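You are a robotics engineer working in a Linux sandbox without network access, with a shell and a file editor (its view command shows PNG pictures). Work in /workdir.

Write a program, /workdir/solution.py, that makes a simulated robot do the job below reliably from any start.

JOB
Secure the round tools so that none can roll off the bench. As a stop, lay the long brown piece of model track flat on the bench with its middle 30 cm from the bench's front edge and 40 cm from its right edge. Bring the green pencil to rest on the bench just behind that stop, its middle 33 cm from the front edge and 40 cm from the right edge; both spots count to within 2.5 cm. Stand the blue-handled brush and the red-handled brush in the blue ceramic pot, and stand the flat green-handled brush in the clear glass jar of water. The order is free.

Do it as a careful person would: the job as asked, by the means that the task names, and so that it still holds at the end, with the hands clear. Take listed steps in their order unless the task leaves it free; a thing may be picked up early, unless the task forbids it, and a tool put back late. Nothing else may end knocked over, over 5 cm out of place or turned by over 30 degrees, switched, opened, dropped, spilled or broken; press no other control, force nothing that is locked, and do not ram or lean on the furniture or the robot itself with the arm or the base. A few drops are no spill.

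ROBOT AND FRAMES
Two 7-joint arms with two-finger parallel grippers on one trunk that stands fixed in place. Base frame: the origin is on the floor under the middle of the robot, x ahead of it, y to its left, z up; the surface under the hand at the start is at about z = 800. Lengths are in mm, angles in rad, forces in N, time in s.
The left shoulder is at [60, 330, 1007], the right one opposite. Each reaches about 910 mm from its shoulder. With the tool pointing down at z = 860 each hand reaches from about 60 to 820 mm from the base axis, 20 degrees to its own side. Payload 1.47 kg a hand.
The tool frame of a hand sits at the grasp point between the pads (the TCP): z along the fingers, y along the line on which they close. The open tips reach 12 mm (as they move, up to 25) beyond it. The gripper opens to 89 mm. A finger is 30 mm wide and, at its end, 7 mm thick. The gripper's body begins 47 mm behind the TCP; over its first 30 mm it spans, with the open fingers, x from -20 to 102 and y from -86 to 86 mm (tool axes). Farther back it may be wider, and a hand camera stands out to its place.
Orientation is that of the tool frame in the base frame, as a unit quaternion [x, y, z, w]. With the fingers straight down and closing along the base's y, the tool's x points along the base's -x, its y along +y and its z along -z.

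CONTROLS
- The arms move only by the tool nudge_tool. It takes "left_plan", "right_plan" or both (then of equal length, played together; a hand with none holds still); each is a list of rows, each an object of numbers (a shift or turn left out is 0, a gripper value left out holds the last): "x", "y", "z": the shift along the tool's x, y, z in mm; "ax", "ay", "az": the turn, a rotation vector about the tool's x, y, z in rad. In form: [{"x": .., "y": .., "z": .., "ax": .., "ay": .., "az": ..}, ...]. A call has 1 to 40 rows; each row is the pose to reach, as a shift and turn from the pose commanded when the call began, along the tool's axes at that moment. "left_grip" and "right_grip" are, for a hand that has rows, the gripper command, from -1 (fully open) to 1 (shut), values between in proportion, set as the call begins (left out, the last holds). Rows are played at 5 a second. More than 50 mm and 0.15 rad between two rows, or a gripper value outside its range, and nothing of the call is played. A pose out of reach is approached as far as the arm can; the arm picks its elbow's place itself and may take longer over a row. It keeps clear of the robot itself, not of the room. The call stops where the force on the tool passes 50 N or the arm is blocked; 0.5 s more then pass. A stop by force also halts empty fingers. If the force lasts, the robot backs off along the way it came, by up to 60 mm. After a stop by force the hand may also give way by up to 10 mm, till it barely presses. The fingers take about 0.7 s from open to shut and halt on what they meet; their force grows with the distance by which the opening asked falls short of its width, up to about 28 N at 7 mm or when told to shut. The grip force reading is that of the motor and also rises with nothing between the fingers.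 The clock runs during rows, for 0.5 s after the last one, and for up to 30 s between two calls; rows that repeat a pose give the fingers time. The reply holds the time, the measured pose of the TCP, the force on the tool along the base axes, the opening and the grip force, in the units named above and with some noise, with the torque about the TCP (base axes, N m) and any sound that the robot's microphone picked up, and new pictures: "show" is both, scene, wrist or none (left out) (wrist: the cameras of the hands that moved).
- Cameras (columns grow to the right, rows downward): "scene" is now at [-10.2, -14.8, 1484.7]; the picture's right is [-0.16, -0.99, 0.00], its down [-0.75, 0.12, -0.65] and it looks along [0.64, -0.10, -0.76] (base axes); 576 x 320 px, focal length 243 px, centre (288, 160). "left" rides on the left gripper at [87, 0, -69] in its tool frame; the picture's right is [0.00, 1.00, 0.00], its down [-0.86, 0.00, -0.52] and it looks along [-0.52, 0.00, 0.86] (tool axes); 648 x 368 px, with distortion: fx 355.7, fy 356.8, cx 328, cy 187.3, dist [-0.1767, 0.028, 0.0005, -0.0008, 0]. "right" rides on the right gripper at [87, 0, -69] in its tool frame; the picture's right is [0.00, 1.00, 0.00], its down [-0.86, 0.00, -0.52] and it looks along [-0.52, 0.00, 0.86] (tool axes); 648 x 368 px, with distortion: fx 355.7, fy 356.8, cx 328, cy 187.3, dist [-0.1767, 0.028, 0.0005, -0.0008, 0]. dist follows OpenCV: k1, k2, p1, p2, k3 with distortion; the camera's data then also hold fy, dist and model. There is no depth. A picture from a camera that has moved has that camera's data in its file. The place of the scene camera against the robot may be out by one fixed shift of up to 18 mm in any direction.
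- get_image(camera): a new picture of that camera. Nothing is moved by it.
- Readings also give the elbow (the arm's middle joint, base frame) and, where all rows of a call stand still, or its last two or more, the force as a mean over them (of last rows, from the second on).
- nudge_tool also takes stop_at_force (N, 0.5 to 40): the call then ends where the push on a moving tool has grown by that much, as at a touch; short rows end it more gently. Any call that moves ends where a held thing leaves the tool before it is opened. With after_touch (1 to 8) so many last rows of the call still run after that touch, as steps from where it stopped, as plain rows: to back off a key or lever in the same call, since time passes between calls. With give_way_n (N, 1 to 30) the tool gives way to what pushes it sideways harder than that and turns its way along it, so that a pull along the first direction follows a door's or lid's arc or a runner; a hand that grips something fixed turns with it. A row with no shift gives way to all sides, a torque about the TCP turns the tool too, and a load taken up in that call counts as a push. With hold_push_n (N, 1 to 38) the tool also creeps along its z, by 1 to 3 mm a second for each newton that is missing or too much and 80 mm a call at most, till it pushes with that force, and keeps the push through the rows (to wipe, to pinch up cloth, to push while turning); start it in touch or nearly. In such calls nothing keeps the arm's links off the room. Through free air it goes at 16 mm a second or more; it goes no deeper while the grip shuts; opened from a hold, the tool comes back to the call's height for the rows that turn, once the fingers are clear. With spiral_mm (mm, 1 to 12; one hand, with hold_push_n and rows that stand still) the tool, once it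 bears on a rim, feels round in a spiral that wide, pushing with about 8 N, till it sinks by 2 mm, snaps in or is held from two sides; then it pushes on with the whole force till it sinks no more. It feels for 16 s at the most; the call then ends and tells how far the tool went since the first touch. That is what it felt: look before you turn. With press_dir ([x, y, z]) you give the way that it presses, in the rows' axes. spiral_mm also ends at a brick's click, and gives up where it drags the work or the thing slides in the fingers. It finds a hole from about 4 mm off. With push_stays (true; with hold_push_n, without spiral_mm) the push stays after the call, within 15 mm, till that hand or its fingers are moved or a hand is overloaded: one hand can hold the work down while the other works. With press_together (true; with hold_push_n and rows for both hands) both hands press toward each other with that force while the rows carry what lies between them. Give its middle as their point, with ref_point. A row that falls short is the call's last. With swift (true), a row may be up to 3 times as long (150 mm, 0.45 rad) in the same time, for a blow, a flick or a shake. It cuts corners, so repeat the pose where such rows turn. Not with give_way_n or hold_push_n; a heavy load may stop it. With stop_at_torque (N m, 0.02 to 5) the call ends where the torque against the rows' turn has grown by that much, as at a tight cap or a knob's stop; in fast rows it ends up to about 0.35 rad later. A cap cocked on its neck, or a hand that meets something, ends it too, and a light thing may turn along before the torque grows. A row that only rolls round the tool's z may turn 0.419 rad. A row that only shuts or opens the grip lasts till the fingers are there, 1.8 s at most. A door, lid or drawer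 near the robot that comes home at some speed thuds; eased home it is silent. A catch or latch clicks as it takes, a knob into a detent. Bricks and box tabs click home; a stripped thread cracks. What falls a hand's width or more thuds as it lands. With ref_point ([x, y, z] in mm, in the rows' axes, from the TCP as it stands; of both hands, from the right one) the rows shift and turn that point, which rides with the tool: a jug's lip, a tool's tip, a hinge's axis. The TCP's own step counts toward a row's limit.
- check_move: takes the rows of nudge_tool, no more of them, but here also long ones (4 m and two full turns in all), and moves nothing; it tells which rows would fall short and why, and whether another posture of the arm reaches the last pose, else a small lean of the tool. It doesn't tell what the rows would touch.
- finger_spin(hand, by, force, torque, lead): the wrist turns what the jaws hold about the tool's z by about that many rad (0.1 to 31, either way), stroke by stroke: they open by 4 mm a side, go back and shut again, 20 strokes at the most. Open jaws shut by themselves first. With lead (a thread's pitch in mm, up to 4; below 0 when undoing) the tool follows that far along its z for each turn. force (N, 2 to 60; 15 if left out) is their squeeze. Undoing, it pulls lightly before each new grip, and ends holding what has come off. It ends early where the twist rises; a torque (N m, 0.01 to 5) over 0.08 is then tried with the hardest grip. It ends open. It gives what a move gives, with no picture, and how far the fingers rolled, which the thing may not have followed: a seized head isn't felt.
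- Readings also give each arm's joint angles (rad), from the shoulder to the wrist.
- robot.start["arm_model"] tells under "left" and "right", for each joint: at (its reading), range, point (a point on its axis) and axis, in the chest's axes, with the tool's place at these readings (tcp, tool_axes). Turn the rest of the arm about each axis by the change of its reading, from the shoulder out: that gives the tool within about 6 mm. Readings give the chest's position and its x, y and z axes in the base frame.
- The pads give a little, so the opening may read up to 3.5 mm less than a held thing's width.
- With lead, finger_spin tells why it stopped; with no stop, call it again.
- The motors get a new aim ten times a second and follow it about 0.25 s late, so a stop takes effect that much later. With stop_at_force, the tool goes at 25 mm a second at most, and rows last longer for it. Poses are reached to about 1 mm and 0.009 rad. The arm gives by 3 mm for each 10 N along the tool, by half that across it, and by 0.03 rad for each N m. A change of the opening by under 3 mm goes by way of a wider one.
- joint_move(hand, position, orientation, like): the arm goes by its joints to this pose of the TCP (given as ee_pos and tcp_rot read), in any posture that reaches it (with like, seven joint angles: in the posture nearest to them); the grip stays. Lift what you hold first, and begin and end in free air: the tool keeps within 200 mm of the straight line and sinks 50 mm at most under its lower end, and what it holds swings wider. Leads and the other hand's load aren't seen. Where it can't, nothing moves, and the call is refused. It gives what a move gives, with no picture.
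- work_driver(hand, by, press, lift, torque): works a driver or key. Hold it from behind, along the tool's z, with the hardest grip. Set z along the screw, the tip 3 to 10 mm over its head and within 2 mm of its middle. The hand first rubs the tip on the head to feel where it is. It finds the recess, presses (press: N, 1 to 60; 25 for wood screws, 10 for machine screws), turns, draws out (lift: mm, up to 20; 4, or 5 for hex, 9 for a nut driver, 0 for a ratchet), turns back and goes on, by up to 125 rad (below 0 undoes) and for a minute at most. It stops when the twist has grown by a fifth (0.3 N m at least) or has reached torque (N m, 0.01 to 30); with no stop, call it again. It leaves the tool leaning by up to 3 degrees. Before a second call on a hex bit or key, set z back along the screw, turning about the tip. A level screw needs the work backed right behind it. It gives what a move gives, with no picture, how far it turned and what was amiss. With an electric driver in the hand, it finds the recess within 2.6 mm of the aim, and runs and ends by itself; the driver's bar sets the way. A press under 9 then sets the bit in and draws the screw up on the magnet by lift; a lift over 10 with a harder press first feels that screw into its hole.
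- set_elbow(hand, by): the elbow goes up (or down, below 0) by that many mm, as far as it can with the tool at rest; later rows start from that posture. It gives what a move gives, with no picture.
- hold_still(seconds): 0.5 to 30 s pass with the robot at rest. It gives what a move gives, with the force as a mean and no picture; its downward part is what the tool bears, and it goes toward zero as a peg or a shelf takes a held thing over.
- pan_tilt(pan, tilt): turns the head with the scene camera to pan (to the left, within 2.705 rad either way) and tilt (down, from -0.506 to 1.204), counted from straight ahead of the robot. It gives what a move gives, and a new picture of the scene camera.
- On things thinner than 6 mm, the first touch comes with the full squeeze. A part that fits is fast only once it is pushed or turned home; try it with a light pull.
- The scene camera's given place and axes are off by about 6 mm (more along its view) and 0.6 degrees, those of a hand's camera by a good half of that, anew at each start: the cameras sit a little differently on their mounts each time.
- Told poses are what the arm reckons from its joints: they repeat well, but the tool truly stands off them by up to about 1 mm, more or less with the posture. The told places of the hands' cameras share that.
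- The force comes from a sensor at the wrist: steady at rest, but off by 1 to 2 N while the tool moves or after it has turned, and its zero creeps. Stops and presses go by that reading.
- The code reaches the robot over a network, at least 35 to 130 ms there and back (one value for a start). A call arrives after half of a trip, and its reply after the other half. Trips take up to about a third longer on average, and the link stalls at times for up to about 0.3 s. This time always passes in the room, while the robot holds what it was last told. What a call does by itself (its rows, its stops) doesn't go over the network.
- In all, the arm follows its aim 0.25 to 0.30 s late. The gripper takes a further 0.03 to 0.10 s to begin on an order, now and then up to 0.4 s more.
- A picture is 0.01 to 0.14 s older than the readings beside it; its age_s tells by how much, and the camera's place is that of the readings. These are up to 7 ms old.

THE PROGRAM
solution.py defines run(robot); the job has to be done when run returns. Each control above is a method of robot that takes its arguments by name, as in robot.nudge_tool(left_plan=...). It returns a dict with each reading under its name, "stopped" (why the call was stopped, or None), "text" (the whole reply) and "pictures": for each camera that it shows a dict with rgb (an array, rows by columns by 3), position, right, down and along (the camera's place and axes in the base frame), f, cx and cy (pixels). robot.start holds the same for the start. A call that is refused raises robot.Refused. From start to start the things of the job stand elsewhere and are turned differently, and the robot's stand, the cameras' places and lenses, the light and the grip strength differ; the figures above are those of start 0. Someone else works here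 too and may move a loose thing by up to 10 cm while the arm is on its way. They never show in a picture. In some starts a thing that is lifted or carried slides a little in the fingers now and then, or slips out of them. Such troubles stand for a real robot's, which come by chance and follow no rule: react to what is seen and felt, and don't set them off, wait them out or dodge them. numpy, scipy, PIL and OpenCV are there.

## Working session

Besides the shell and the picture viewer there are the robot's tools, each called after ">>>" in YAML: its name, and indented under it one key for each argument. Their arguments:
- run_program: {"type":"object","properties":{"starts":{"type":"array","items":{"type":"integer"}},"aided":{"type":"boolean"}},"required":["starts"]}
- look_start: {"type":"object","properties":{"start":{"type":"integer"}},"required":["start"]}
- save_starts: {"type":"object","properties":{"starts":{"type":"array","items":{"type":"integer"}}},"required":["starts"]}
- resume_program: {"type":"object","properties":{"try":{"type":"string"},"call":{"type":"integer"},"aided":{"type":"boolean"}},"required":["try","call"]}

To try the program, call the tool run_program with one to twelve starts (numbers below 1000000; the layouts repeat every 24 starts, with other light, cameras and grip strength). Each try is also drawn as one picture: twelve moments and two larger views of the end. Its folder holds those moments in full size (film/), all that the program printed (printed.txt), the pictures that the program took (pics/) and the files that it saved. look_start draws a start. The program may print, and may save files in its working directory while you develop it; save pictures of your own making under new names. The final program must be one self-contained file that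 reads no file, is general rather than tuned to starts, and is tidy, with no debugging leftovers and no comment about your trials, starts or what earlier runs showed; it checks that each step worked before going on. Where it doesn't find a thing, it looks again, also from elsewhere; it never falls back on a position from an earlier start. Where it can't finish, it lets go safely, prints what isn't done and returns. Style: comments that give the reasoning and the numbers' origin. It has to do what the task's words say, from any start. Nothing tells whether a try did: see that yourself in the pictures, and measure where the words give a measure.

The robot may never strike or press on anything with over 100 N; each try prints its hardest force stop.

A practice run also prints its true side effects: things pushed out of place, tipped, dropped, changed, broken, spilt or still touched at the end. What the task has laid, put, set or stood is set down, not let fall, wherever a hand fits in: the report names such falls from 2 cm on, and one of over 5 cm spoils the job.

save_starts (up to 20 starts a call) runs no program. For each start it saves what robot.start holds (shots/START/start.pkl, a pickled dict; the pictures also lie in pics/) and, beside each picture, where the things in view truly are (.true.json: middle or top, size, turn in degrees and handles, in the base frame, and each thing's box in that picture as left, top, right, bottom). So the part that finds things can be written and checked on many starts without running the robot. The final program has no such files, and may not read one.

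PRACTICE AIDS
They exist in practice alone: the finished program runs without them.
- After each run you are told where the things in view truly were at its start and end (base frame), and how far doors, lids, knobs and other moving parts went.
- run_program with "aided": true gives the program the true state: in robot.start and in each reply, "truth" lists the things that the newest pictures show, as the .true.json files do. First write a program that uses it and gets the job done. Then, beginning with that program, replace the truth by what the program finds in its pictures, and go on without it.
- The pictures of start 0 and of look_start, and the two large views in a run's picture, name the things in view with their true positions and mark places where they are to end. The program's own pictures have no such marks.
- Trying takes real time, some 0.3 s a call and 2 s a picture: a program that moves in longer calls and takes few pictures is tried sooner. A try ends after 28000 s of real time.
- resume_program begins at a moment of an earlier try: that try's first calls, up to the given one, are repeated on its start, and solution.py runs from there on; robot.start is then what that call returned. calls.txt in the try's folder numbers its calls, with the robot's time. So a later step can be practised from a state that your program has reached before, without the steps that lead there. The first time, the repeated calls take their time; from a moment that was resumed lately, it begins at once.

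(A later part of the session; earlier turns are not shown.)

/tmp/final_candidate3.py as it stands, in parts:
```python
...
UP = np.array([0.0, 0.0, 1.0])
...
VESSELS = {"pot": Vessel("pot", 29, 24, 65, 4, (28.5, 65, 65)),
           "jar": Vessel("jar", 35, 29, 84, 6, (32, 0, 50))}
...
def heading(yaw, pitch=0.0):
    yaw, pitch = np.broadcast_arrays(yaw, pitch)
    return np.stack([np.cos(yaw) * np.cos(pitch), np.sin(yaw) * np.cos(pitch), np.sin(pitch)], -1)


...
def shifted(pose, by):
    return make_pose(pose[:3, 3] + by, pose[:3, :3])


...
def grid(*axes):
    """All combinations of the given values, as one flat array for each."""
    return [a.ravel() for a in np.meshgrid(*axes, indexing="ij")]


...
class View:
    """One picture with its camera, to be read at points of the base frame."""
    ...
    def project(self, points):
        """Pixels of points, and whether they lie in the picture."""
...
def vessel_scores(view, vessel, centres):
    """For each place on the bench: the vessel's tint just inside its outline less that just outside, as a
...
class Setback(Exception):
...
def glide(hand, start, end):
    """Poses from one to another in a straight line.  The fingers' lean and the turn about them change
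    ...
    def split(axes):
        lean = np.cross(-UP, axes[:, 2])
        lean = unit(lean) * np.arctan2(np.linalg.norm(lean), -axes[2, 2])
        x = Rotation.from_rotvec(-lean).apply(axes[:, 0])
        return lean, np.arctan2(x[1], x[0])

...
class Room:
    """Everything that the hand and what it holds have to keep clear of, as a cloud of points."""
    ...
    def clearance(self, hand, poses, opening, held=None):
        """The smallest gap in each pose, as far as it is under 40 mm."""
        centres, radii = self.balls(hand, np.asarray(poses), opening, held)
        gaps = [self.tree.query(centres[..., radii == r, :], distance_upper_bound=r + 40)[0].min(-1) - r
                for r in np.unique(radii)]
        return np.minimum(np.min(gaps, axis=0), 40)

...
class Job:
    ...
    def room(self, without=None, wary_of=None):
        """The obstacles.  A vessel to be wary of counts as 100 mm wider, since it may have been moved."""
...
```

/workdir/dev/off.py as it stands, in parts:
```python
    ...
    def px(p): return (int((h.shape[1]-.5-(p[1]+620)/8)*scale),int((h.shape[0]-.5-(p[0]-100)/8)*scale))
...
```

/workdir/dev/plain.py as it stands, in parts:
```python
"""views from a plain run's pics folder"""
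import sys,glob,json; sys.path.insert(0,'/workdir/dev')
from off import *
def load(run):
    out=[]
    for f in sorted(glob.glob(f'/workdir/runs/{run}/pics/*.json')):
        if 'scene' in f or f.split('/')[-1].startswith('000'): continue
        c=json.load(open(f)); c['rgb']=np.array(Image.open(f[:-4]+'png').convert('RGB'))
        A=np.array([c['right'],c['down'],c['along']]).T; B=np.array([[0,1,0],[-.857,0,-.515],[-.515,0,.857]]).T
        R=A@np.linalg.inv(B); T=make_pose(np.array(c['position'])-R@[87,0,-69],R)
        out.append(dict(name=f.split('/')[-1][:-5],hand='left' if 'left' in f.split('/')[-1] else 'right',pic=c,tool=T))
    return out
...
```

>>> run_program:
  starts: [256,264,266,269,272,280,283]

```text
start 256: the program ran to its end; ended at 441 s after 220 calls; force stops 0; side effects: none; picture: runs/021_start256/film.png
truly, at the start (base frame, mm): long model track middle [405.0, -331.0, 802.0], turned -90.0 degrees; hobby bench middle [668.0, 547.0, 400.0], turned -90.0 degrees; pencil middle [484.0, 8.0, 804.0], turned -90.0 degrees; round paintbrush middle [302.0, -302.0, 804.0], turned -116.0 degrees; stick pot middle [216.0, 324.0, 833.0], turned 168.0 degrees; stubby paintbrush middle [700.0, -105.0, 812.0], turned -90.0 degrees; flat paintbrush middle [541.0, 241.0, 806.0], turned -10.0 degrees; rinse jar middle [709.0, 111.0, 842.0], turned -116.0 degrees; shaker cup middle [550.0, -370.0, 865.0], slid to -0.0 (shut 0.0, open 4.0); paint shaker middle [550.0, -370.0, 828.0], turned -90.0 degrees
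truly, at the end (base frame, mm): long model track middle [491.0, -48.0, 802.0], turned -90.0 degrees; hobby bench middle [668.0, 547.0, 400.0], turned -90.0 degrees; pencil middle [521.0, -48.0, 804.0], turned -90.0 degrees; stick pot middle [216.0, 324.0, 833.0], turned 168.0 degrees; stubby paintbrush middle [211.0, 350.0, 874.0], turned 108.0 degrees; flat paintbrush middle [731.0, 108.0, 884.0], turned -180.0 degrees; rinse jar middle [709.0, 111.0, 842.0], turned -116.0 degrees
truly, parts that move: shaker cup slides from 0 (shut) to 4 (open) mm: -0 at the start, -0 to -0 on the way, -0 at the end; second bench drawer unit drawer slides from 0 (shut) to 475 (open) mm: 0 at the start, 0 to 0 on the way, 0 at the end; dial turns from 0 (shut) to 355 (open) degrees: 0 at the start, 0 to 0 on the way, 0 at the end
All five things are in place.

start 264: the program ran to its end; ended at 520 s after 258 calls; force stops 0; side effects: none; picture: runs/021_start264/film.png
truly, at the start (base frame, mm): long model track middle [367.0, -349.0, 802.0], turned -90.0 degrees; hobby bench middle [668.0, 547.0, 400.0], turned -90.0 degrees; pencil middle [292.0, -112.0, 804.0], turned -90.0 degrees; round paintbrush middle [223.0, -232.0, 804.0], turned 68.0 degrees; stick pot middle [339.0, 364.0, 833.0], turned 9.0 degrees; stubby paintbrush middle [700.0, -105.0, 812.0], turned -90.0 degrees; flat paintbrush middle [517.0, 258.0, 806.0], turned -128.0 degrees; rinse jar middle [693.0, 41.0, 842.0], turned 81.0 degrees; shaker cup middle [550.0, -370.0, 865.0], slid to -0.0 (shut 0.0, open 4.0); paint shaker middle [550.0, -370.0, 828.0], turned -90.0 degrees
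truly, at the end (base frame, mm): long model track middle [490.0, -53.0, 802.0], turned 90.0 degrees; hobby bench middle [668.0, 547.0, 400.0], turned -90.0 degrees; pencil middle [520.0, -51.0, 804.0], turned -90.0 degrees; round paintbrush middle [327.0, 392.0, 878.0], turned 117.0 degrees; stick pot middle [339.0, 364.0, 833.0], turned 9.0 degrees; stubby paintbrush middle [317.0, 384.0, 878.0], turned 131.0 degrees; flat paintbrush middle [715.0, 45.0, 884.0], turned -166.0 degrees; rinse jar middle [693.0, 41.0, 842.0], turned 81.0 degrees
truly, parts that move: shaker cup slides from 0 (shut) to 4 (open) mm: -0 at the start, -0 to -0 on the way, -0 at the end; second bench drawer unit drawer slides from 0 (shut) to 475 (open) mm: 0 at the start, 0 to 0 on the way, 0 at the end; dial turns from 0 (shut) to 355 (open) degrees: 0 at the start, 0 to 0 on the way, 0 at the end; second left small parts cabinet drawer slides from 0 (shut) to 125 (open) mm: 0 at the start, 0 to 0 on the way, 0 at the end
The track: the right hand did not get there: stopped in row 15 (right hand): the held thing left the tool; the commanded pose is now the measured one.
The track: it is not between the fingers.
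All five things are in place.

start 266: the program ran to its end; ended at 397 s after 197 calls; force stops 0; side effects: none; picture: runs/021_start266/film.png
truly, at the start (base frame, mm): long model track middle [445.0, -144.0, 802.0], turned -90.0 degrees; hobby bench middle [718.0, 547.0, 400.0], turned -90.0 degrees; pencil middle [251.0, -88.0, 804.0], turned -90.0 degrees; round paintbrush middle [363.0, 22.0, 804.0], turned -35.0 degrees; stick pot middle [282.0, 337.0, 833.0], turned -60.0 degrees; stubby paintbrush middle [750.0, -105.0, 812.0], turned -90.0 degrees; flat paintbrush middle [711.0, 193.0, 806.0], turned -8.0 degrees; rinse jar middle [606.0, 98.0, 842.0], turned -67.0 degrees; left-hand brick wing wall middle [595.0, 426.0, 806.0], turned -87.0 degrees; shaker cup middle [600.0, -370.0, 865.0], slid to -0.0 (shut 0.0, open 4.0); mixing cup middle [715.0, 305.0, 823.0], turned -90.0 degrees; paint shaker middle [600.0, -370.0, 828.0], turned -90.0 degrees
truly, at the end (base frame, mm): long model track middle [539.0, -47.0, 802.0], turned -90.0 degrees; hobby bench middle [718.0, 547.0, 400.0], turned -90.0 degrees; pencil middle [569.0, -47.0, 804.0], turned -90.0 degrees; round paintbrush middle [277.0, 367.0, 878.0], turned 104.0 degrees; stick pot middle [282.0, 337.0, 833.0], turned -60.0 degrees; stubby paintbrush middle [270.0, 362.0, 874.0], turned 108.0 degrees; flat paintbrush middle [609.0, 76.0, 884.0], turned 103.0 degrees; rinse jar middle [606.0, 98.0, 842.0], turned -67.0 degrees
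truly, parts that move: shaker cup slides from 0 (shut) to 4 (open) mm: -0 at the start, -0 to -0 on the way, -0 at the end; second bench drawer unit drawer slides from 0 (shut) to 475 (open) mm: 0 at the start, 0 to 0 on the way, 0 at the end; second second small parts cabinet drawer slides from 0 (shut) to 125 (open) mm: 0 at the start, 0 to 0 on the way, 0 at the end; third second small parts cabinet drawer slides from 0 (shut) to 125 (open) mm: 0 at the start, 0 to 0 on the way, 0 at the end; bottom left small parts cabinet drawer slides from 0 (shut) to 125 (open) mm: 0 at the start, 0 to 0 on the way, 0 at the end; dial turns from 0 (shut) to 355 (open) degrees: 0 at the start, 0 to 0 on the way, 0 at the end
All five things are in place.

start 269: the program ran to its end; ended at 489 s after 250 calls; force stops 0; side effects: none; picture: runs/021_start269/film.png
truly, at the start (base frame, mm): long model track middle [356.0, -309.0, 802.0], turned -90.0 degrees; hobby bench middle [668.0, 498.0, 400.0], turned -90.0 degrees; pencil middle [262.0, -36.0, 804.0], turned -90.0 degrees; round paintbrush middle [285.0, -313.0, 804.0], turned -74.0 degrees; stick pot middle [256.0, 351.0, 833.0], turned -65.0 degrees; stubby paintbrush middle [700.0, -154.0, 812.0], turned -90.0 degrees; flat paintbrush middle [541.0, 126.0, 806.0], turned 177.0 degrees; rinse jar middle [682.0, 33.0, 842.0], turned -47.0 degrees; shaker cup middle [550.0, -420.0, 865.0], slid to -0.0 (shut 0.0, open 4.0); paint shaker middle [550.0, -420.0, 828.0], turned -90.0 degrees; brush rest middle [700.0, -200.0, 810.0], turned -90.0 degrees; stirring stick middle [710.0, -300.0, 801.0], turned 0.0 degrees
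truly, at the end (base frame, mm): long model track middle [488.0, -99.0, 802.0], turned 90.0 degrees; hobby bench middle [668.0, 498.0, 400.0], turned -90.0 degrees; pencil middle [519.0, -97.0, 804.0], turned -90.0 degrees; round paintbrush middle [243.0, 378.0, 878.0], turned 116.0 degrees; stick pot middle [256.0, 351.0, 833.0], turned -65.0 degrees; stubby paintbrush middle [238.0, 371.0, 875.0], turned 119.0 degrees; flat paintbrush middle [689.0, 12.0, 884.0], turned 108.0 degrees; rinse jar middle [682.0, 33.0, 842.0], turned -47.0 degrees; booth fan switch middle [656.0, 692.0, 1181.0], turned to -24.0 degrees (shut -24.0, open 24.0); booth light switch middle [670.0, 638.0, 1181.0], turned to 24.0 degrees (shut -24.0, open 24.0); shaker cup middle [550.0, -420.0, 865.0], slid to -0.0 (shut 0.0, open 4.0)
truly, parts that move: shaker cup slides from 0 (shut) to 4 (open) mm: -0 at the start, -0 to -0 on the way, -0 at the end; booth light switch turns from -24 (shut) to 24 (open) degrees: 24 at the start, 24 to 24 on the way, 24 at the end; booth fan switch turns from -24 (shut) to 24 (open) degrees: -24 at the start, -24 to -24 on the way, -24 at the end; dial turns from 0 (shut) to 355 (open) degrees: 0 at the start, 0 to 0 on the way, 0 at the end
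The track: it is not between the fingers.
All five things are in place.

start 272: the program ran to its end; ended at 422 s after 204 calls; force stops 0; side effects: none; picture: runs/021_start272/film.png
truly, at the start (base frame, mm): long model track middle [351.0, -336.0, 802.0], turned -90.0 degrees; hobby bench middle [668.0, 597.0, 400.0], turned -90.0 degrees; pencil middle [332.0, -13.0, 804.0], turned -90.0 degrees; round paintbrush middle [325.0, -183.0, 804.0], turned -25.0 degrees; stick pot middle [339.0, 295.0, 833.0], turned 150.0 degrees; stubby paintbrush middle [700.0, -55.0, 812.0], turned -90.0 degrees; flat paintbrush middle [494.0, 272.0, 806.0], turned 77.0 degrees; rinse jar middle [703.0, 110.0, 842.0], turned 145.0 degrees; shaker cup middle [550.0, -320.0, 865.0], slid to -0.0 (shut 0.0, open 4.0); paint shaker middle [550.0, -320.0, 828.0], turned -90.0 degrees
truly, at the end (base frame, mm): long model track middle [489.0, 0.0, 802.0], turned 90.0 degrees; hobby bench middle [668.0, 597.0, 400.0], turned -90.0 degrees; pencil middle [520.0, 1.0, 804.0], turned 90.0 degrees; round paintbrush middle [360.0, 317.0, 878.0], turned 41.0 degrees; stick pot middle [339.0, 295.0, 833.0], turned 150.0 degrees; stubby paintbrush middle [321.0, 315.0, 875.0], turned 119.0 degrees; flat paintbrush middle [725.0, 116.0, 884.0], turned -163.0 degrees; rinse jar middle [703.0, 110.0, 842.0], turned 145.0 degrees
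truly, parts that move: shaker cup slides from 0 (shut) to 4 (open) mm: -0 at the start, -0 to -0 on the way, -0 at the end; second bench drawer unit drawer slides from 0 (shut) to 475 (open) mm: 0 at the start, 0 to 0 on the way, 0 at the end; third bench drawer unit drawer slides from 0 (shut) to 475 (open) mm: 0 at the start, 0 to 0 on the way, 0 at the end; dial turns from 0 (shut) to 355 (open) degrees: 0 at the start, 0 to 0 on the way, 0 at the end; top left small parts cabinet drawer slides from 0 (shut) to 125 (open) mm: 0 at the start, 0 to 0 on the way, 0 at the end
All five things are in place.

start 280: the program ran to its end; ended at 434 s after 234 calls; force stops 0; side effects: none; picture: runs/021_start280/film.png
truly, at the start (base frame, mm): long model track middle [405.0, -331.0, 802.0], turned -90.0 degrees; hobby bench middle [668.0, 547.0, 400.0], turned -90.0 degrees; pencil middle [484.0, 8.0, 804.0], turned -90.0 degrees; round paintbrush middle [302.0, -302.0, 804.0], turned -116.0 degrees; stick pot middle [216.0, 324.0, 833.0], turned 168.0 degrees; stubby paintbrush middle [700.0, -105.0, 812.0], turned -90.0 degrees; flat paintbrush middle [541.0, 241.0, 806.0], turned -10.0 degrees; rinse jar middle [709.0, 111.0, 842.0], turned -116.0 degrees; mixing cup middle [665.0, 305.0, 823.0], turned -90.0 degrees; left-hand brick wing wall middle [545.0, 426.0, 806.0], turned -87.0 degrees; shaker cup middle [550.0, -370.0, 865.0], slid to -0.0 (shut 0.0, open 4.0)
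truly, at the end (base frame, mm): long model track middle [488.0, -47.0, 802.0], turned 90.0 degrees; hobby bench middle [668.0, 547.0, 400.0], turned -90.0 degrees; pencil middle [518.0, -52.0, 804.0], turned -90.0 degrees; stick pot middle [216.0, 324.0, 833.0], turned 168.0 degrees; flat paintbrush middle [731.0, 109.0, 884.0], turned 180.0 degrees; rinse jar middle [709.0, 111.0, 842.0], turned -116.0 degrees
truly, parts that move: shaker cup slides from 0 (shut) to 4 (open) mm: -0 at the start, -0 to -0 on the way, -0 at the end; second bench drawer unit drawer slides from 0 (shut) to 475 (open) mm: 0 at the start, 0 to 0 on the way, 0 at the end; dial turns from 0 (shut) to 355 (open) degrees: 0 at the start, 0 to 0 on the way, 0 at the end
All five things are in place.

start 283: the program ran to its end; ended at 483 s after 253 calls; force stops 0; side effects: none; picture: runs/021_start283/film.png
truly, at the start (base frame, mm): long model track middle [380.0, -147.0, 802.0], turned -90.0 degrees; hobby bench middle [668.0, 497.0, 400.0], turned -90.0 degrees; pencil middle [450.0, -158.0, 804.0], turned -90.0 degrees; round paintbrush middle [566.0, 32.0, 804.0], turned -155.0 degrees; stick pot middle [218.0, 146.0, 833.0], turned -170.0 degrees; stubby paintbrush middle [700.0, -155.0, 812.0], turned -90.0 degrees; flat paintbrush middle [554.0, 151.0, 806.0], turned 149.0 degrees; rinse jar middle [732.0, 55.0, 842.0], turned 156.0 degrees; shaker cup middle [550.0, -420.0, 865.0], slid to -0.0 (shut 0.0, open 4.0)
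truly, at the end (base frame, mm): long model track middle [490.0, -100.0, 802.0], turned 90.0 degrees; hobby bench middle [668.0, 497.0, 400.0], turned -90.0 degrees; pencil middle [520.0, -101.0, 804.0], turned -90.0 degrees; round paintbrush middle [194.0, 165.0, 878.0], turned 148.0 degrees; stick pot middle [218.0, 146.0, 833.0], turned -170.0 degrees; stubby paintbrush middle [192.0, 155.0, 874.0], turned 155.0 degrees; flat paintbrush middle [754.0, 55.0, 884.0], turned 179.0 degrees; rinse jar middle [732.0, 55.0, 842.0], turned 156.0 degrees; shaker cup middle [550.0, -420.0, 865.0], slid to -0.0 (shut 0.0, open 4.0)
truly, parts that move: shaker cup slides from 0 (shut) to 4 (open) mm: -0 at the start, -0 to -0 on the way, -0 at the end; second bench drawer unit drawer slides from 0 (shut) to 475 (open) mm: 0 at the start, 0 to 0 on the way, 0 at the end; dial turns from 0 (shut) to 355 (open) degrees: 0 at the start, 0 to 0 on the way, 0 at the end
The green-handled brush: there is no way to put it there.
All five things are in place.
```

```bash
cd /workdir; cat > /tmp/t12.py <<'EOF'
import sys; sys.path.insert(0,'/workdir/dev')
from plain import *
ims=[]
for run in ('021_start256','021_start280'):
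    S=load(run)[-24:]; P=np.array([216,324,880.])
    near=[s for s in S if np.linalg.norm(np.array(s['pic']['position'][:2])-P[:2])<110 and s['pic']['position'][2]<1168][-2:]
    for s in near:
        c,r=View(s['pic']).project(P)[0].astype(int); im=np.pad(s['pic']['rgb'],((110,110),(110,110),(0,0)))
        im=np.ascontiguousarray(im[r:r+220,c:c+220]); cv2.putText(im,run[-3:]+' '+s['name'][:3],(2,212),0,0.5,(255,255,0),1); ims.append(im)
Image.fromarray(np.hstack(ims)).save('/tmp/a.png')
EOF
python /tmp/t12.py
```

```text
(no output)
```

View /tmp/a.png

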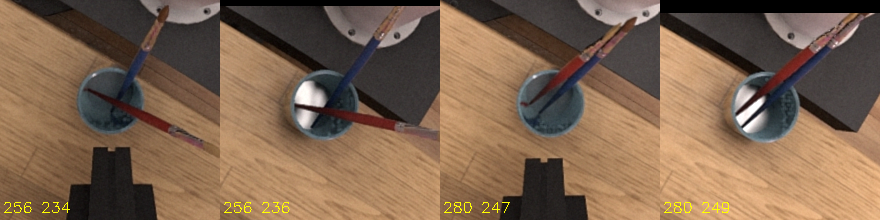

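>>> run_program:
  starts: [267,275,279,285,286]

```text
start 267: the program ran to its end; ended at 413 s after 207 calls; force stops 0; side effects: none; picture: runs/022_start267/film.png
truly, at the start (base frame, mm): long model track middle [360.0, -383.0, 802.0], turned -90.0 degrees; hobby bench middle [668.0, 548.0, 400.0], turned -90.0 degrees; pencil middle [303.0, -139.0, 804.0], turned -90.0 degrees; round paintbrush middle [458.0, -291.0, 804.0], turned 106.0 degrees; stick pot middle [354.0, 404.0, 833.0], turned -37.0 degrees; stubby paintbrush middle [700.0, -104.0, 812.0], turned -90.0 degrees; flat paintbrush middle [533.0, 259.0, 806.0], turned 26.0 degrees; rinse jar middle [582.0, 114.0, 842.0], turned -23.0 degrees; shaker cup middle [550.0, -370.0, 865.0], slid to -0.0 (shut 0.0, open 4.0); paint shaker middle [550.0, -370.0, 828.0], turned -90.0 degrees
truly, at the end (base frame, mm): long model track middle [489.0, -47.0, 802.0], turned -90.0 degrees; hobby bench middle [668.0, 548.0, 400.0], turned -90.0 degrees; pencil middle [520.0, -50.0, 804.0], turned 90.0 degrees; round paintbrush middle [377.0, 424.0, 878.0], turned 42.0 degrees; stick pot middle [354.0, 404.0, 833.0], turned -37.0 degrees; stubby paintbrush middle [368.0, 428.0, 875.0], turned 48.0 degrees; flat paintbrush middle [604.0, 119.0, 884.0], turned -164.0 degrees; rinse jar middle [582.0, 114.0, 842.0], turned -23.0 degrees; booth fan switch middle [656.0, 742.0, 1181.0], turned to -24.0 degrees (shut -24.0, open 24.0); booth light switch middle [670.0, 688.0, 1181.0], turned to 24.0 degrees (shut -24.0, open 24.0)
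truly, parts that move: shaker cup slides from 0 (shut) to 4 (open) mm: -0 at the start, -0 to -0 on the way, -0 at the end; second bench drawer unit drawer slides from 0 (shut) to 475 (open) mm: 0 at the start, 0 to 0 on the way, 0 at the end; booth fan switch turns from -24 (shut) to 24 (open) degrees: -24 at the start, -24 to -24 on the way, -24 at the end; booth light switch turns from -24 (shut) to 24 (open) degrees: 24 at the start, 24 to 24 on the way, 24 at the end
All five things are in place.

start 275: the program ran to its end; ended at 412 s after 195 calls; force stops 0; side effects: none; picture: runs/022_start275/film.png
truly, at the start (base frame, mm): long model track middle [414.0, -260.0, 802.0], turned -90.0 degrees; hobby bench middle [668.0, 547.0, 400.0], turned -90.0 degrees; pencil middle [586.0, 30.0, 804.0], turned -90.0 degrees; round paintbrush middle [396.0, -48.0, 804.0], turned -73.0 degrees; stick pot middle [404.0, 302.0, 833.0], turned 12.0 degrees; stubby paintbrush middle [700.0, -105.0, 812.0], turned -90.0 degrees; flat paintbrush middle [579.0, 287.0, 806.0], turned -106.0 degrees; rinse jar middle [717.0, 104.0, 842.0], turned 36.0 degrees; shaker cup middle [550.0, -370.0, 865.0], slid to -0.0 (shut 0.0, open 4.0); paint shaker middle [550.0, -370.0, 828.0], turned -90.0 degrees
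truly, at the end (base frame, mm): long model track middle [490.0, -49.0, 802.0], turned 90.0 degrees; hobby bench middle [668.0, 547.0, 400.0], turned -90.0 degrees; pencil middle [521.0, -48.0, 804.0], turned 90.0 degrees; round paintbrush middle [428.0, 321.0, 878.0], turned 39.0 degrees; stick pot middle [404.0, 302.0, 833.0], turned 12.0 degrees; stubby paintbrush middle [420.0, 324.0, 875.0], turned 43.0 degrees; flat paintbrush middle [739.0, 108.0, 884.0], turned -166.0 degrees; rinse jar middle [717.0, 104.0, 842.0], turned 36.0 degrees; booth fan switch middle [656.0, 742.0, 1181.0], turned to -24.0 degrees (shut -24.0, open 24.0); booth light switch middle [670.0, 688.0, 1181.0], turned to 24.0 degrees (shut -24.0, open 24.0)
truly, parts that move: shaker cup slides from 0 (shut) to 4 (open) mm: -0 at the start, -0 to -0 on the way, -0 at the end; booth light switch turns from -24 (shut) to 24 (open) degrees: 24 at the start, 24 to 24 on the way, 24 at the end; booth fan switch turns from -24 (shut) to 24 (open) degrees: -24 at the start, -24 to -24 on the way, -24 at the end; dial turns from 0 (shut) to 355 (open) degrees: 0 at the start, 0 to 0 on the way, 0 at the end; third bench drawer unit drawer slides from 0 (shut) to 475 (open) mm: 0 at the start, 0 to 0 on the way, 0 at the end
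All five things are in place.

start 279: the program ran to its end; ended at 495 s after 240 calls; force stops 0; side effects: none; picture: runs/022_start279/film.png
truly, at the start (base frame, mm): long model track middle [364.0, -125.0, 802.0], turned -90.0 degrees; hobby bench middle [668.0, 597.0, 400.0], turned -90.0 degrees; pencil middle [543.0, -38.0, 804.0], turned -90.0 degrees; round paintbrush middle [622.0, -28.0, 804.0], turned 94.0 degrees; stick pot middle [300.0, 280.0, 833.0], turned 100.0 degrees; stubby paintbrush middle [700.0, -55.0, 812.0], turned -90.0 degrees; flat paintbrush middle [533.0, 297.0, 806.0], turned 24.0 degrees; rinse jar middle [662.0, 151.0, 842.0], turned 143.0 degrees; shaker cup middle [550.0, -320.0, 865.0], slid to -0.0 (shut 0.0, open 4.0)
truly, at the end (base frame, mm): long model track middle [488.0, 3.0, 802.0], turned 90.0 degrees; hobby bench middle [668.0, 597.0, 400.0], turned -90.0 degrees; pencil middle [518.0, -5.0, 804.0], turned -89.0 degrees; round paintbrush middle [281.0, 303.0, 878.0], turned 128.0 degrees; stick pot middle [300.0, 280.0, 833.0], turned 100.0 degrees; stubby paintbrush middle [293.0, 306.0, 875.0], turned 118.0 degrees; flat paintbrush middle [673.0, 131.0, 884.0], turned 117.0 degrees; rinse jar middle [662.0, 151.0, 842.0], turned 143.0 degrees
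truly, parts that move: shaker cup slides from 0 (shut) to 4 (open) mm: -0 at the start, -0 to -0 on the way, -0 at the end; dial turns from 0 (shut) to 355 (open) degrees: 0 at the start, 0 to 0 on the way, 0 at the end
The pencil: it is not between the fingers.
All five things are in place.

start 285: the program ran to its end; ended at 418 s after 205 calls; force stops 0; side effects: none; picture: runs/022_start285/film.png
truly, at the start (base frame, mm): long model track middle [362.0, -181.0, 802.0], turned -90.0 degrees; hobby bench middle [668.0, 597.0, 400.0], turned -90.0 degrees; pencil middle [248.0, 82.0, 804.0], turned -90.0 degrees; round paintbrush middle [486.0, -19.0, 804.0], turned 39.0 degrees; stick pot middle [279.0, 347.0, 833.0], turned 108.0 degrees; stubby paintbrush middle [700.0, -55.0, 812.0], turned -90.0 degrees; flat paintbrush middle [537.0, 293.0, 806.0], turned 32.0 degrees; rinse jar middle [692.0, 112.0, 842.0], turned -150.0 degrees; shaker cup middle [550.0, -320.0, 865.0], slid to -0.0 (shut 0.0, open 4.0); paint shaker middle [550.0, -320.0, 828.0], turned -90.0 degrees; brush rest middle [700.0, -100.0, 810.0], turned -90.0 degrees
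truly, at the end (base frame, mm): long model track middle [488.0, -4.0, 802.0], turned 90.0 degrees; hobby bench middle [668.0, 597.0, 400.0], turned -90.0 degrees; pencil middle [518.0, 2.0, 804.0], turned 90.0 degrees; stick pot middle [279.0, 347.0, 833.0], turned 108.0 degrees; stubby paintbrush middle [252.0, 347.0, 875.0], turned 166.0 degrees; flat paintbrush middle [714.0, 115.0, 884.0], turned -164.0 degrees; rinse jar middle [692.0, 112.0, 842.0], turned -150.0 degrees
truly, parts that move: shaker cup slides from 0 (shut) to 4 (open) mm: -0 at the start, -0 to -0 on the way, -0 at the end; second bench drawer unit drawer slides from 0 (shut) to 475 (open) mm: 0 at the start, 0 to 0 on the way, 0 at the end; dial turns from 0 (shut) to 355 (open) degrees: 0 at the start, 0 to 0 on the way, 0 at the end; top left small parts cabinet drawer slides from 0 (shut) to 125 (open) mm: 0 at the start, 0 to 0 on the way, 0 at the end; second left small parts cabinet drawer slides from 0 (shut) to 125 (open) mm: 0 at the start, 0 to 0 on the way, 0 at the end; bottom left small parts cabinet drawer slides from 0 (shut) to 125 (open) mm: 0 at the start, 0 to 0 on the way, 0 at the end
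All five things are in place.

start 286: the program ran to its end; ended at 408 s after 227 calls; force stops 0; side effects: none; picture: runs/022_start286/film.png
truly, at the start (base frame, mm): long model track middle [360.0, -329.0, 802.0], turned -90.0 degrees; hobby bench middle [668.0, 597.0, 400.0], turned -90.0 degrees; pencil middle [316.0, 73.0, 804.0], turned -90.0 degrees; round paintbrush middle [272.0, -45.0, 804.0], turned -82.0 degrees; stick pot middle [234.0, 134.0, 833.0], turned 23.0 degrees; stubby paintbrush middle [700.0, -55.0, 812.0], turned -90.0 degrees; flat paintbrush middle [586.0, 268.0, 806.0], turned 165.0 degrees; rinse jar middle [575.0, 148.0, 842.0], turned -84.0 degrees; shaker cup middle [550.0, -320.0, 865.0], slid to -0.0 (shut 0.0, open 4.0)
truly, at the end (base frame, mm): long model track middle [486.0, -1.0, 802.0], turned -90.0 degrees; hobby bench middle [668.0, 597.0, 400.0], turned -90.0 degrees; pencil middle [516.0, 2.0, 804.0], turned -90.0 degrees; round paintbrush middle [207.0, 205.0, 878.0], turned 154.0 degrees; stick pot middle [235.0, 193.0, 833.0], turned 30.0 degrees; stubby paintbrush middle [215.0, 210.0, 874.0], turned 149.0 degrees; flat paintbrush middle [597.0, 147.0, 884.0], turned -179.0 degrees; rinse jar middle [575.0, 148.0, 842.0], turned -84.0 degrees
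truly, parts that move: shaker cup slides from 0 (shut) to 4 (open) mm: -0 at the start, -0 to -0 on the way, -0 at the end; second bench drawer unit drawer slides from 0 (shut) to 475 (open) mm: 0 at the start, 0 to 0 on the way, 0 at the end
All five things are in place.
```

```bash
cd /workdir; cat > /tmp/t13.py <<'EOF'
import sys; sys.path.insert(0,'/workdir/dev')
from plain import *
def crop(s,P,tag):
    c,r=View(s['pic']).project(P)[0].astype(int); im=np.pad(s['pic']['rgb'],((400,400),(400,400),(0,0)))
    im=np.ascontiguousarray(im[r+290:r+510,c+290:c+510]); cv2.putText(im,tag+' '+s['name'][:7],(2,212),0,0.5,(255,255,0),1); return im
S=load('022_start285')[-24:]; P=np.array([279,347,880.])
ims=[crop(s,P,'285') for s in S if np.linalg.norm(np.array(s['pic']['position'][:2])-P[:2])<110 and s['pic']['position'][2]<1168][-2:]
S=load('022_start286'); x,y=grid(np.arange(200,280,3.),np.arange(100,230,3.)); C=np.stack([x,y,0*x+800],-1); last=None; L=[]
for s in S:
    v=View(s['pic']); sc=vessel_scores(v,VESSELS['pot'],C)
    if sc.max()>0.55: L.append((s,C[sc.argmax()][:2]))
print([(s['name'][:5],int(c[1])) for s,c in L][:14])
k=next(i for i,(s,c) in enumerate(L) if c[1]>170); a,b=L[k-1][0],L[k][0]
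for s in S[[q['name'] for q in S].index(a['name']):[q['name'] for q in S].index(b['name'])+1]: print(s['name'],s['tool'][:3,3].round())
ims+=[crop(s,np.array([235,165,865.]),'286') for s in (a,b)]
Image.fromarray(np.hstack(ims)).save('/tmp/a.png')
EOF
python /tmp/t13.py
```

```text
[('002_l', 133), ('007_r', 133), ('032_r', 133), ('061_r', 130), ('070_l', 130), ('167_l', 196), ('170_l', 196), ('173_l', 193), ('184_l', 193), ('186_l', 193), ('189_l', 193), ('207_r', 196), ('220_l', 190), ('223_l', 193)]
070_left [314. 114. 951.]
074_left [315.  74. 853.]
088_left [516.  45. 951.]
110_left [583. 270. 960.]
113_left [593. 266. 856.]
131_left [ 540.   96. 1011.]
139_left [563. 145. 909.]
145_left [ 481.  117. 1070.]
147_left [ 569.  148. 1070.]
149_left [ 551.  238. 1069.]
156_left [ 274. -103.  946.]
159_left [273. -58. 857.]
167_left [ 283.  160. 1012.]
```

View /tmp/a.png

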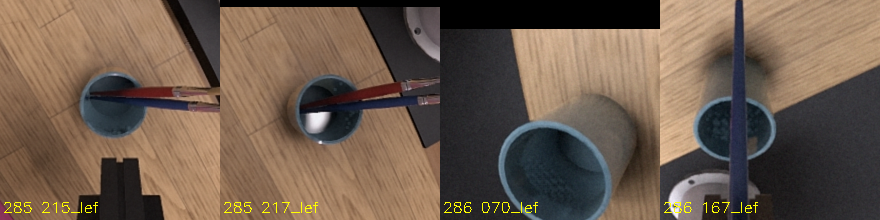

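```bash
cd /workdir && ls runs/022_start286/film | tr '\n' ' '; python - <<'EOF'
import glob,numpy as np,cv2
from PIL import Image
F=sorted(glob.glob('/workdir/runs/022_start286/film/*.png'))[2:10]
ims=[]
for f in F:
    im=np.array(Image.open(f).convert('RGB').resize((576,320)))[130:320,90:370].copy(); cv2.putText(im,f.split('_')[-1][:-4],(2,14),0,0.55,(255,255,0),2); ims.append(im)
Image.fromarray(np.vstack([np.hstack(ims[:4]),np.hstack(ims[4:])])).save('/tmp/a.png')
EOF
grep -n get_image runs/022_start286/calls.txt | sed -n '15,28p' | awk '{printf "%s ",$2}'
```

```text
00_0s.png 01_21s.png 02_67s.png 03_93s.png 04_113s.png 05_136s.png 06_164s.png 07_199s.png 08_238s.png 09_294s.png 10_344s.png 11_408s.png 46.0 46.0 49.3 49.4 82.5 86.1 105.2 118.3 122.0 140.5 155.4 160.0 172.1 185.8 
```

View /tmp/a.png

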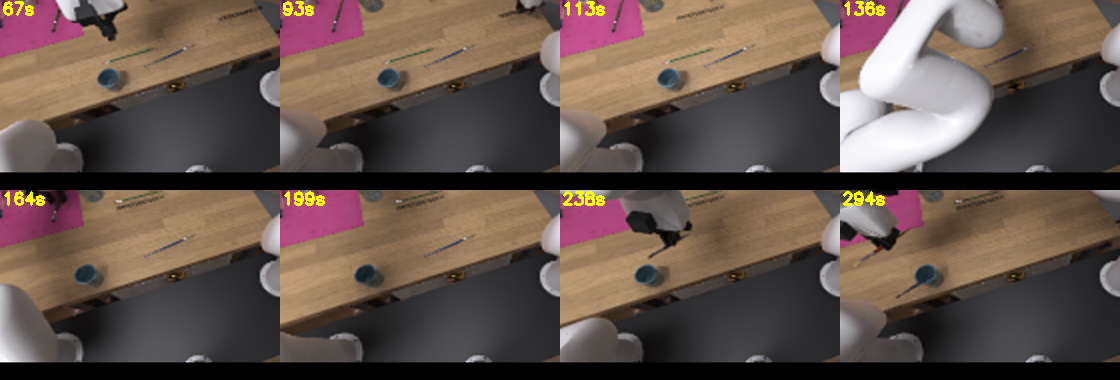

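```bash
cd /workdir && cat > /tmp/t14.py <<'EOF'
import sys; sys.path.insert(0,'/workdir/dev')
from plain import *
S={s['name']:s for s in load('022_start286')}; ims=[]
yaw,z=grid(np.arange(0,6.28,.25),(0,65.)); ring=np.array([234,134,800.])+29*heading(yaw)+np.outer(z,UP)
for n in ('070_left','074_left'):
    s=S[n]; im=s['pic']['rgb'].copy(); px,ok=View(s['pic']).project(ring)
    for p in px[ok]: cv2.circle(im,tuple(int(a) for a in p),2,(255,255,0),-1)
    ims.append(cv2.resize(im,(486,276)))
Image.fromarray(np.hstack(ims)).save('/tmp/a.png')
yaw,z=grid(np.arange(0,6.28,.1),np.linspace(0,65,14)); room=Room(np.array([234,134,800.])+29*heading(yaw)+np.outer(z,UP))
a,b=S['070_left']['tool'],S['074_left']['tool']
print('gap hand-pot, look -> hover -> grasp',room.clearance('left',list(glide('left',a,b))+[shifted(b,-28*UP)],32))
EOF
python /tmp/t14.py
```

```text
gap hand-pot, look -> hover -> grasp [40.   40.   37.95 38.56 36.87 27.16]
```

View /tmp/a.png

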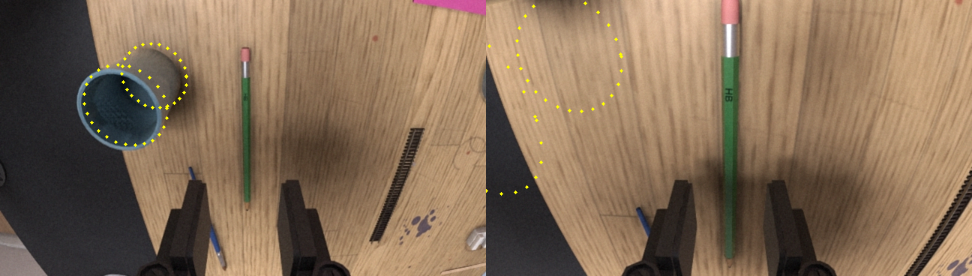

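```bash
cd /workdir && cmp solution.py runs/022_start286/solution.py && cmp solution.py runs/021_start264/solution.py && echo same; grep -n "open(\|pickle\|truth\|^import\|^from" solution.py; grep -c "" solution.py; cat > /tmp/t15.py <<'EOF'
import sys; sys.path.insert(0,'/workdir/dev')
from plain import *
S=load('014_start57')[-24:]; P=np.array([354,354,880.]); ims=[]
for s in [s for s in S if np.linalg.norm(np.array(s['pic']['position'][:2])-P[:2])<110 and s['pic']['position'][2]<1168][-2:]:
    c,r=View(s['pic']).project(P)[0].astype(int); ims.append(np.pad(s['pic']['rgb'],((100,100),(100,100),(0,0)))[r:r+200,c:c+200])
Image.fromarray(np.hstack(ims)).save('/tmp/a.png')
EOF
python /tmp/t15.py
```

```text
same
10:from dataclasses import dataclass
12:import cv2
13:import numpy as np
14:from scipy import ndimage
15:from scipy.spatial import cKDTree
16:from scipy.spatial.transform import Rotation
1458Traceback (most recent call last):
  File "/tmp/t15.py", line 6, in <module>
    Image.fromarray(np.hstack(ims)).save('/tmp/a.png')
                    ~~~~~~~~~^^^^^
    return _nx.concatenate(arrs, 1, dtype=dtype, casting=casting)
           ~~~~~~~~~~~~~~~^^^^^^^^^^^^^^^^^^^^^^^^^^^^^^^^^^^^^^^
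ValueError: all the input array dimensions except for the concatenation axis must match exactly, but along dimension 0, the array at index 0 has size 200 and the array at index 1 has size 0
```

View /tmp/a.png

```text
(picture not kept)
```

```bash
cd /workdir && sed -i "s/and s\['pic'\]\['position'\]\[2\]<1168\]/and View(s['pic']).project(P)[1]]/; s#/tmp/a.png#/tmp/b.png#" /tmp/t15.py && python /tmp/t15.py
```

```text
(no output)
```

View /tmp/b.png

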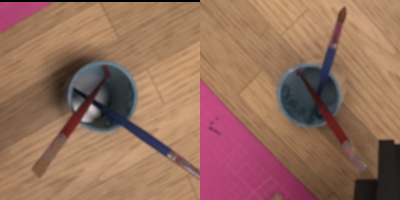

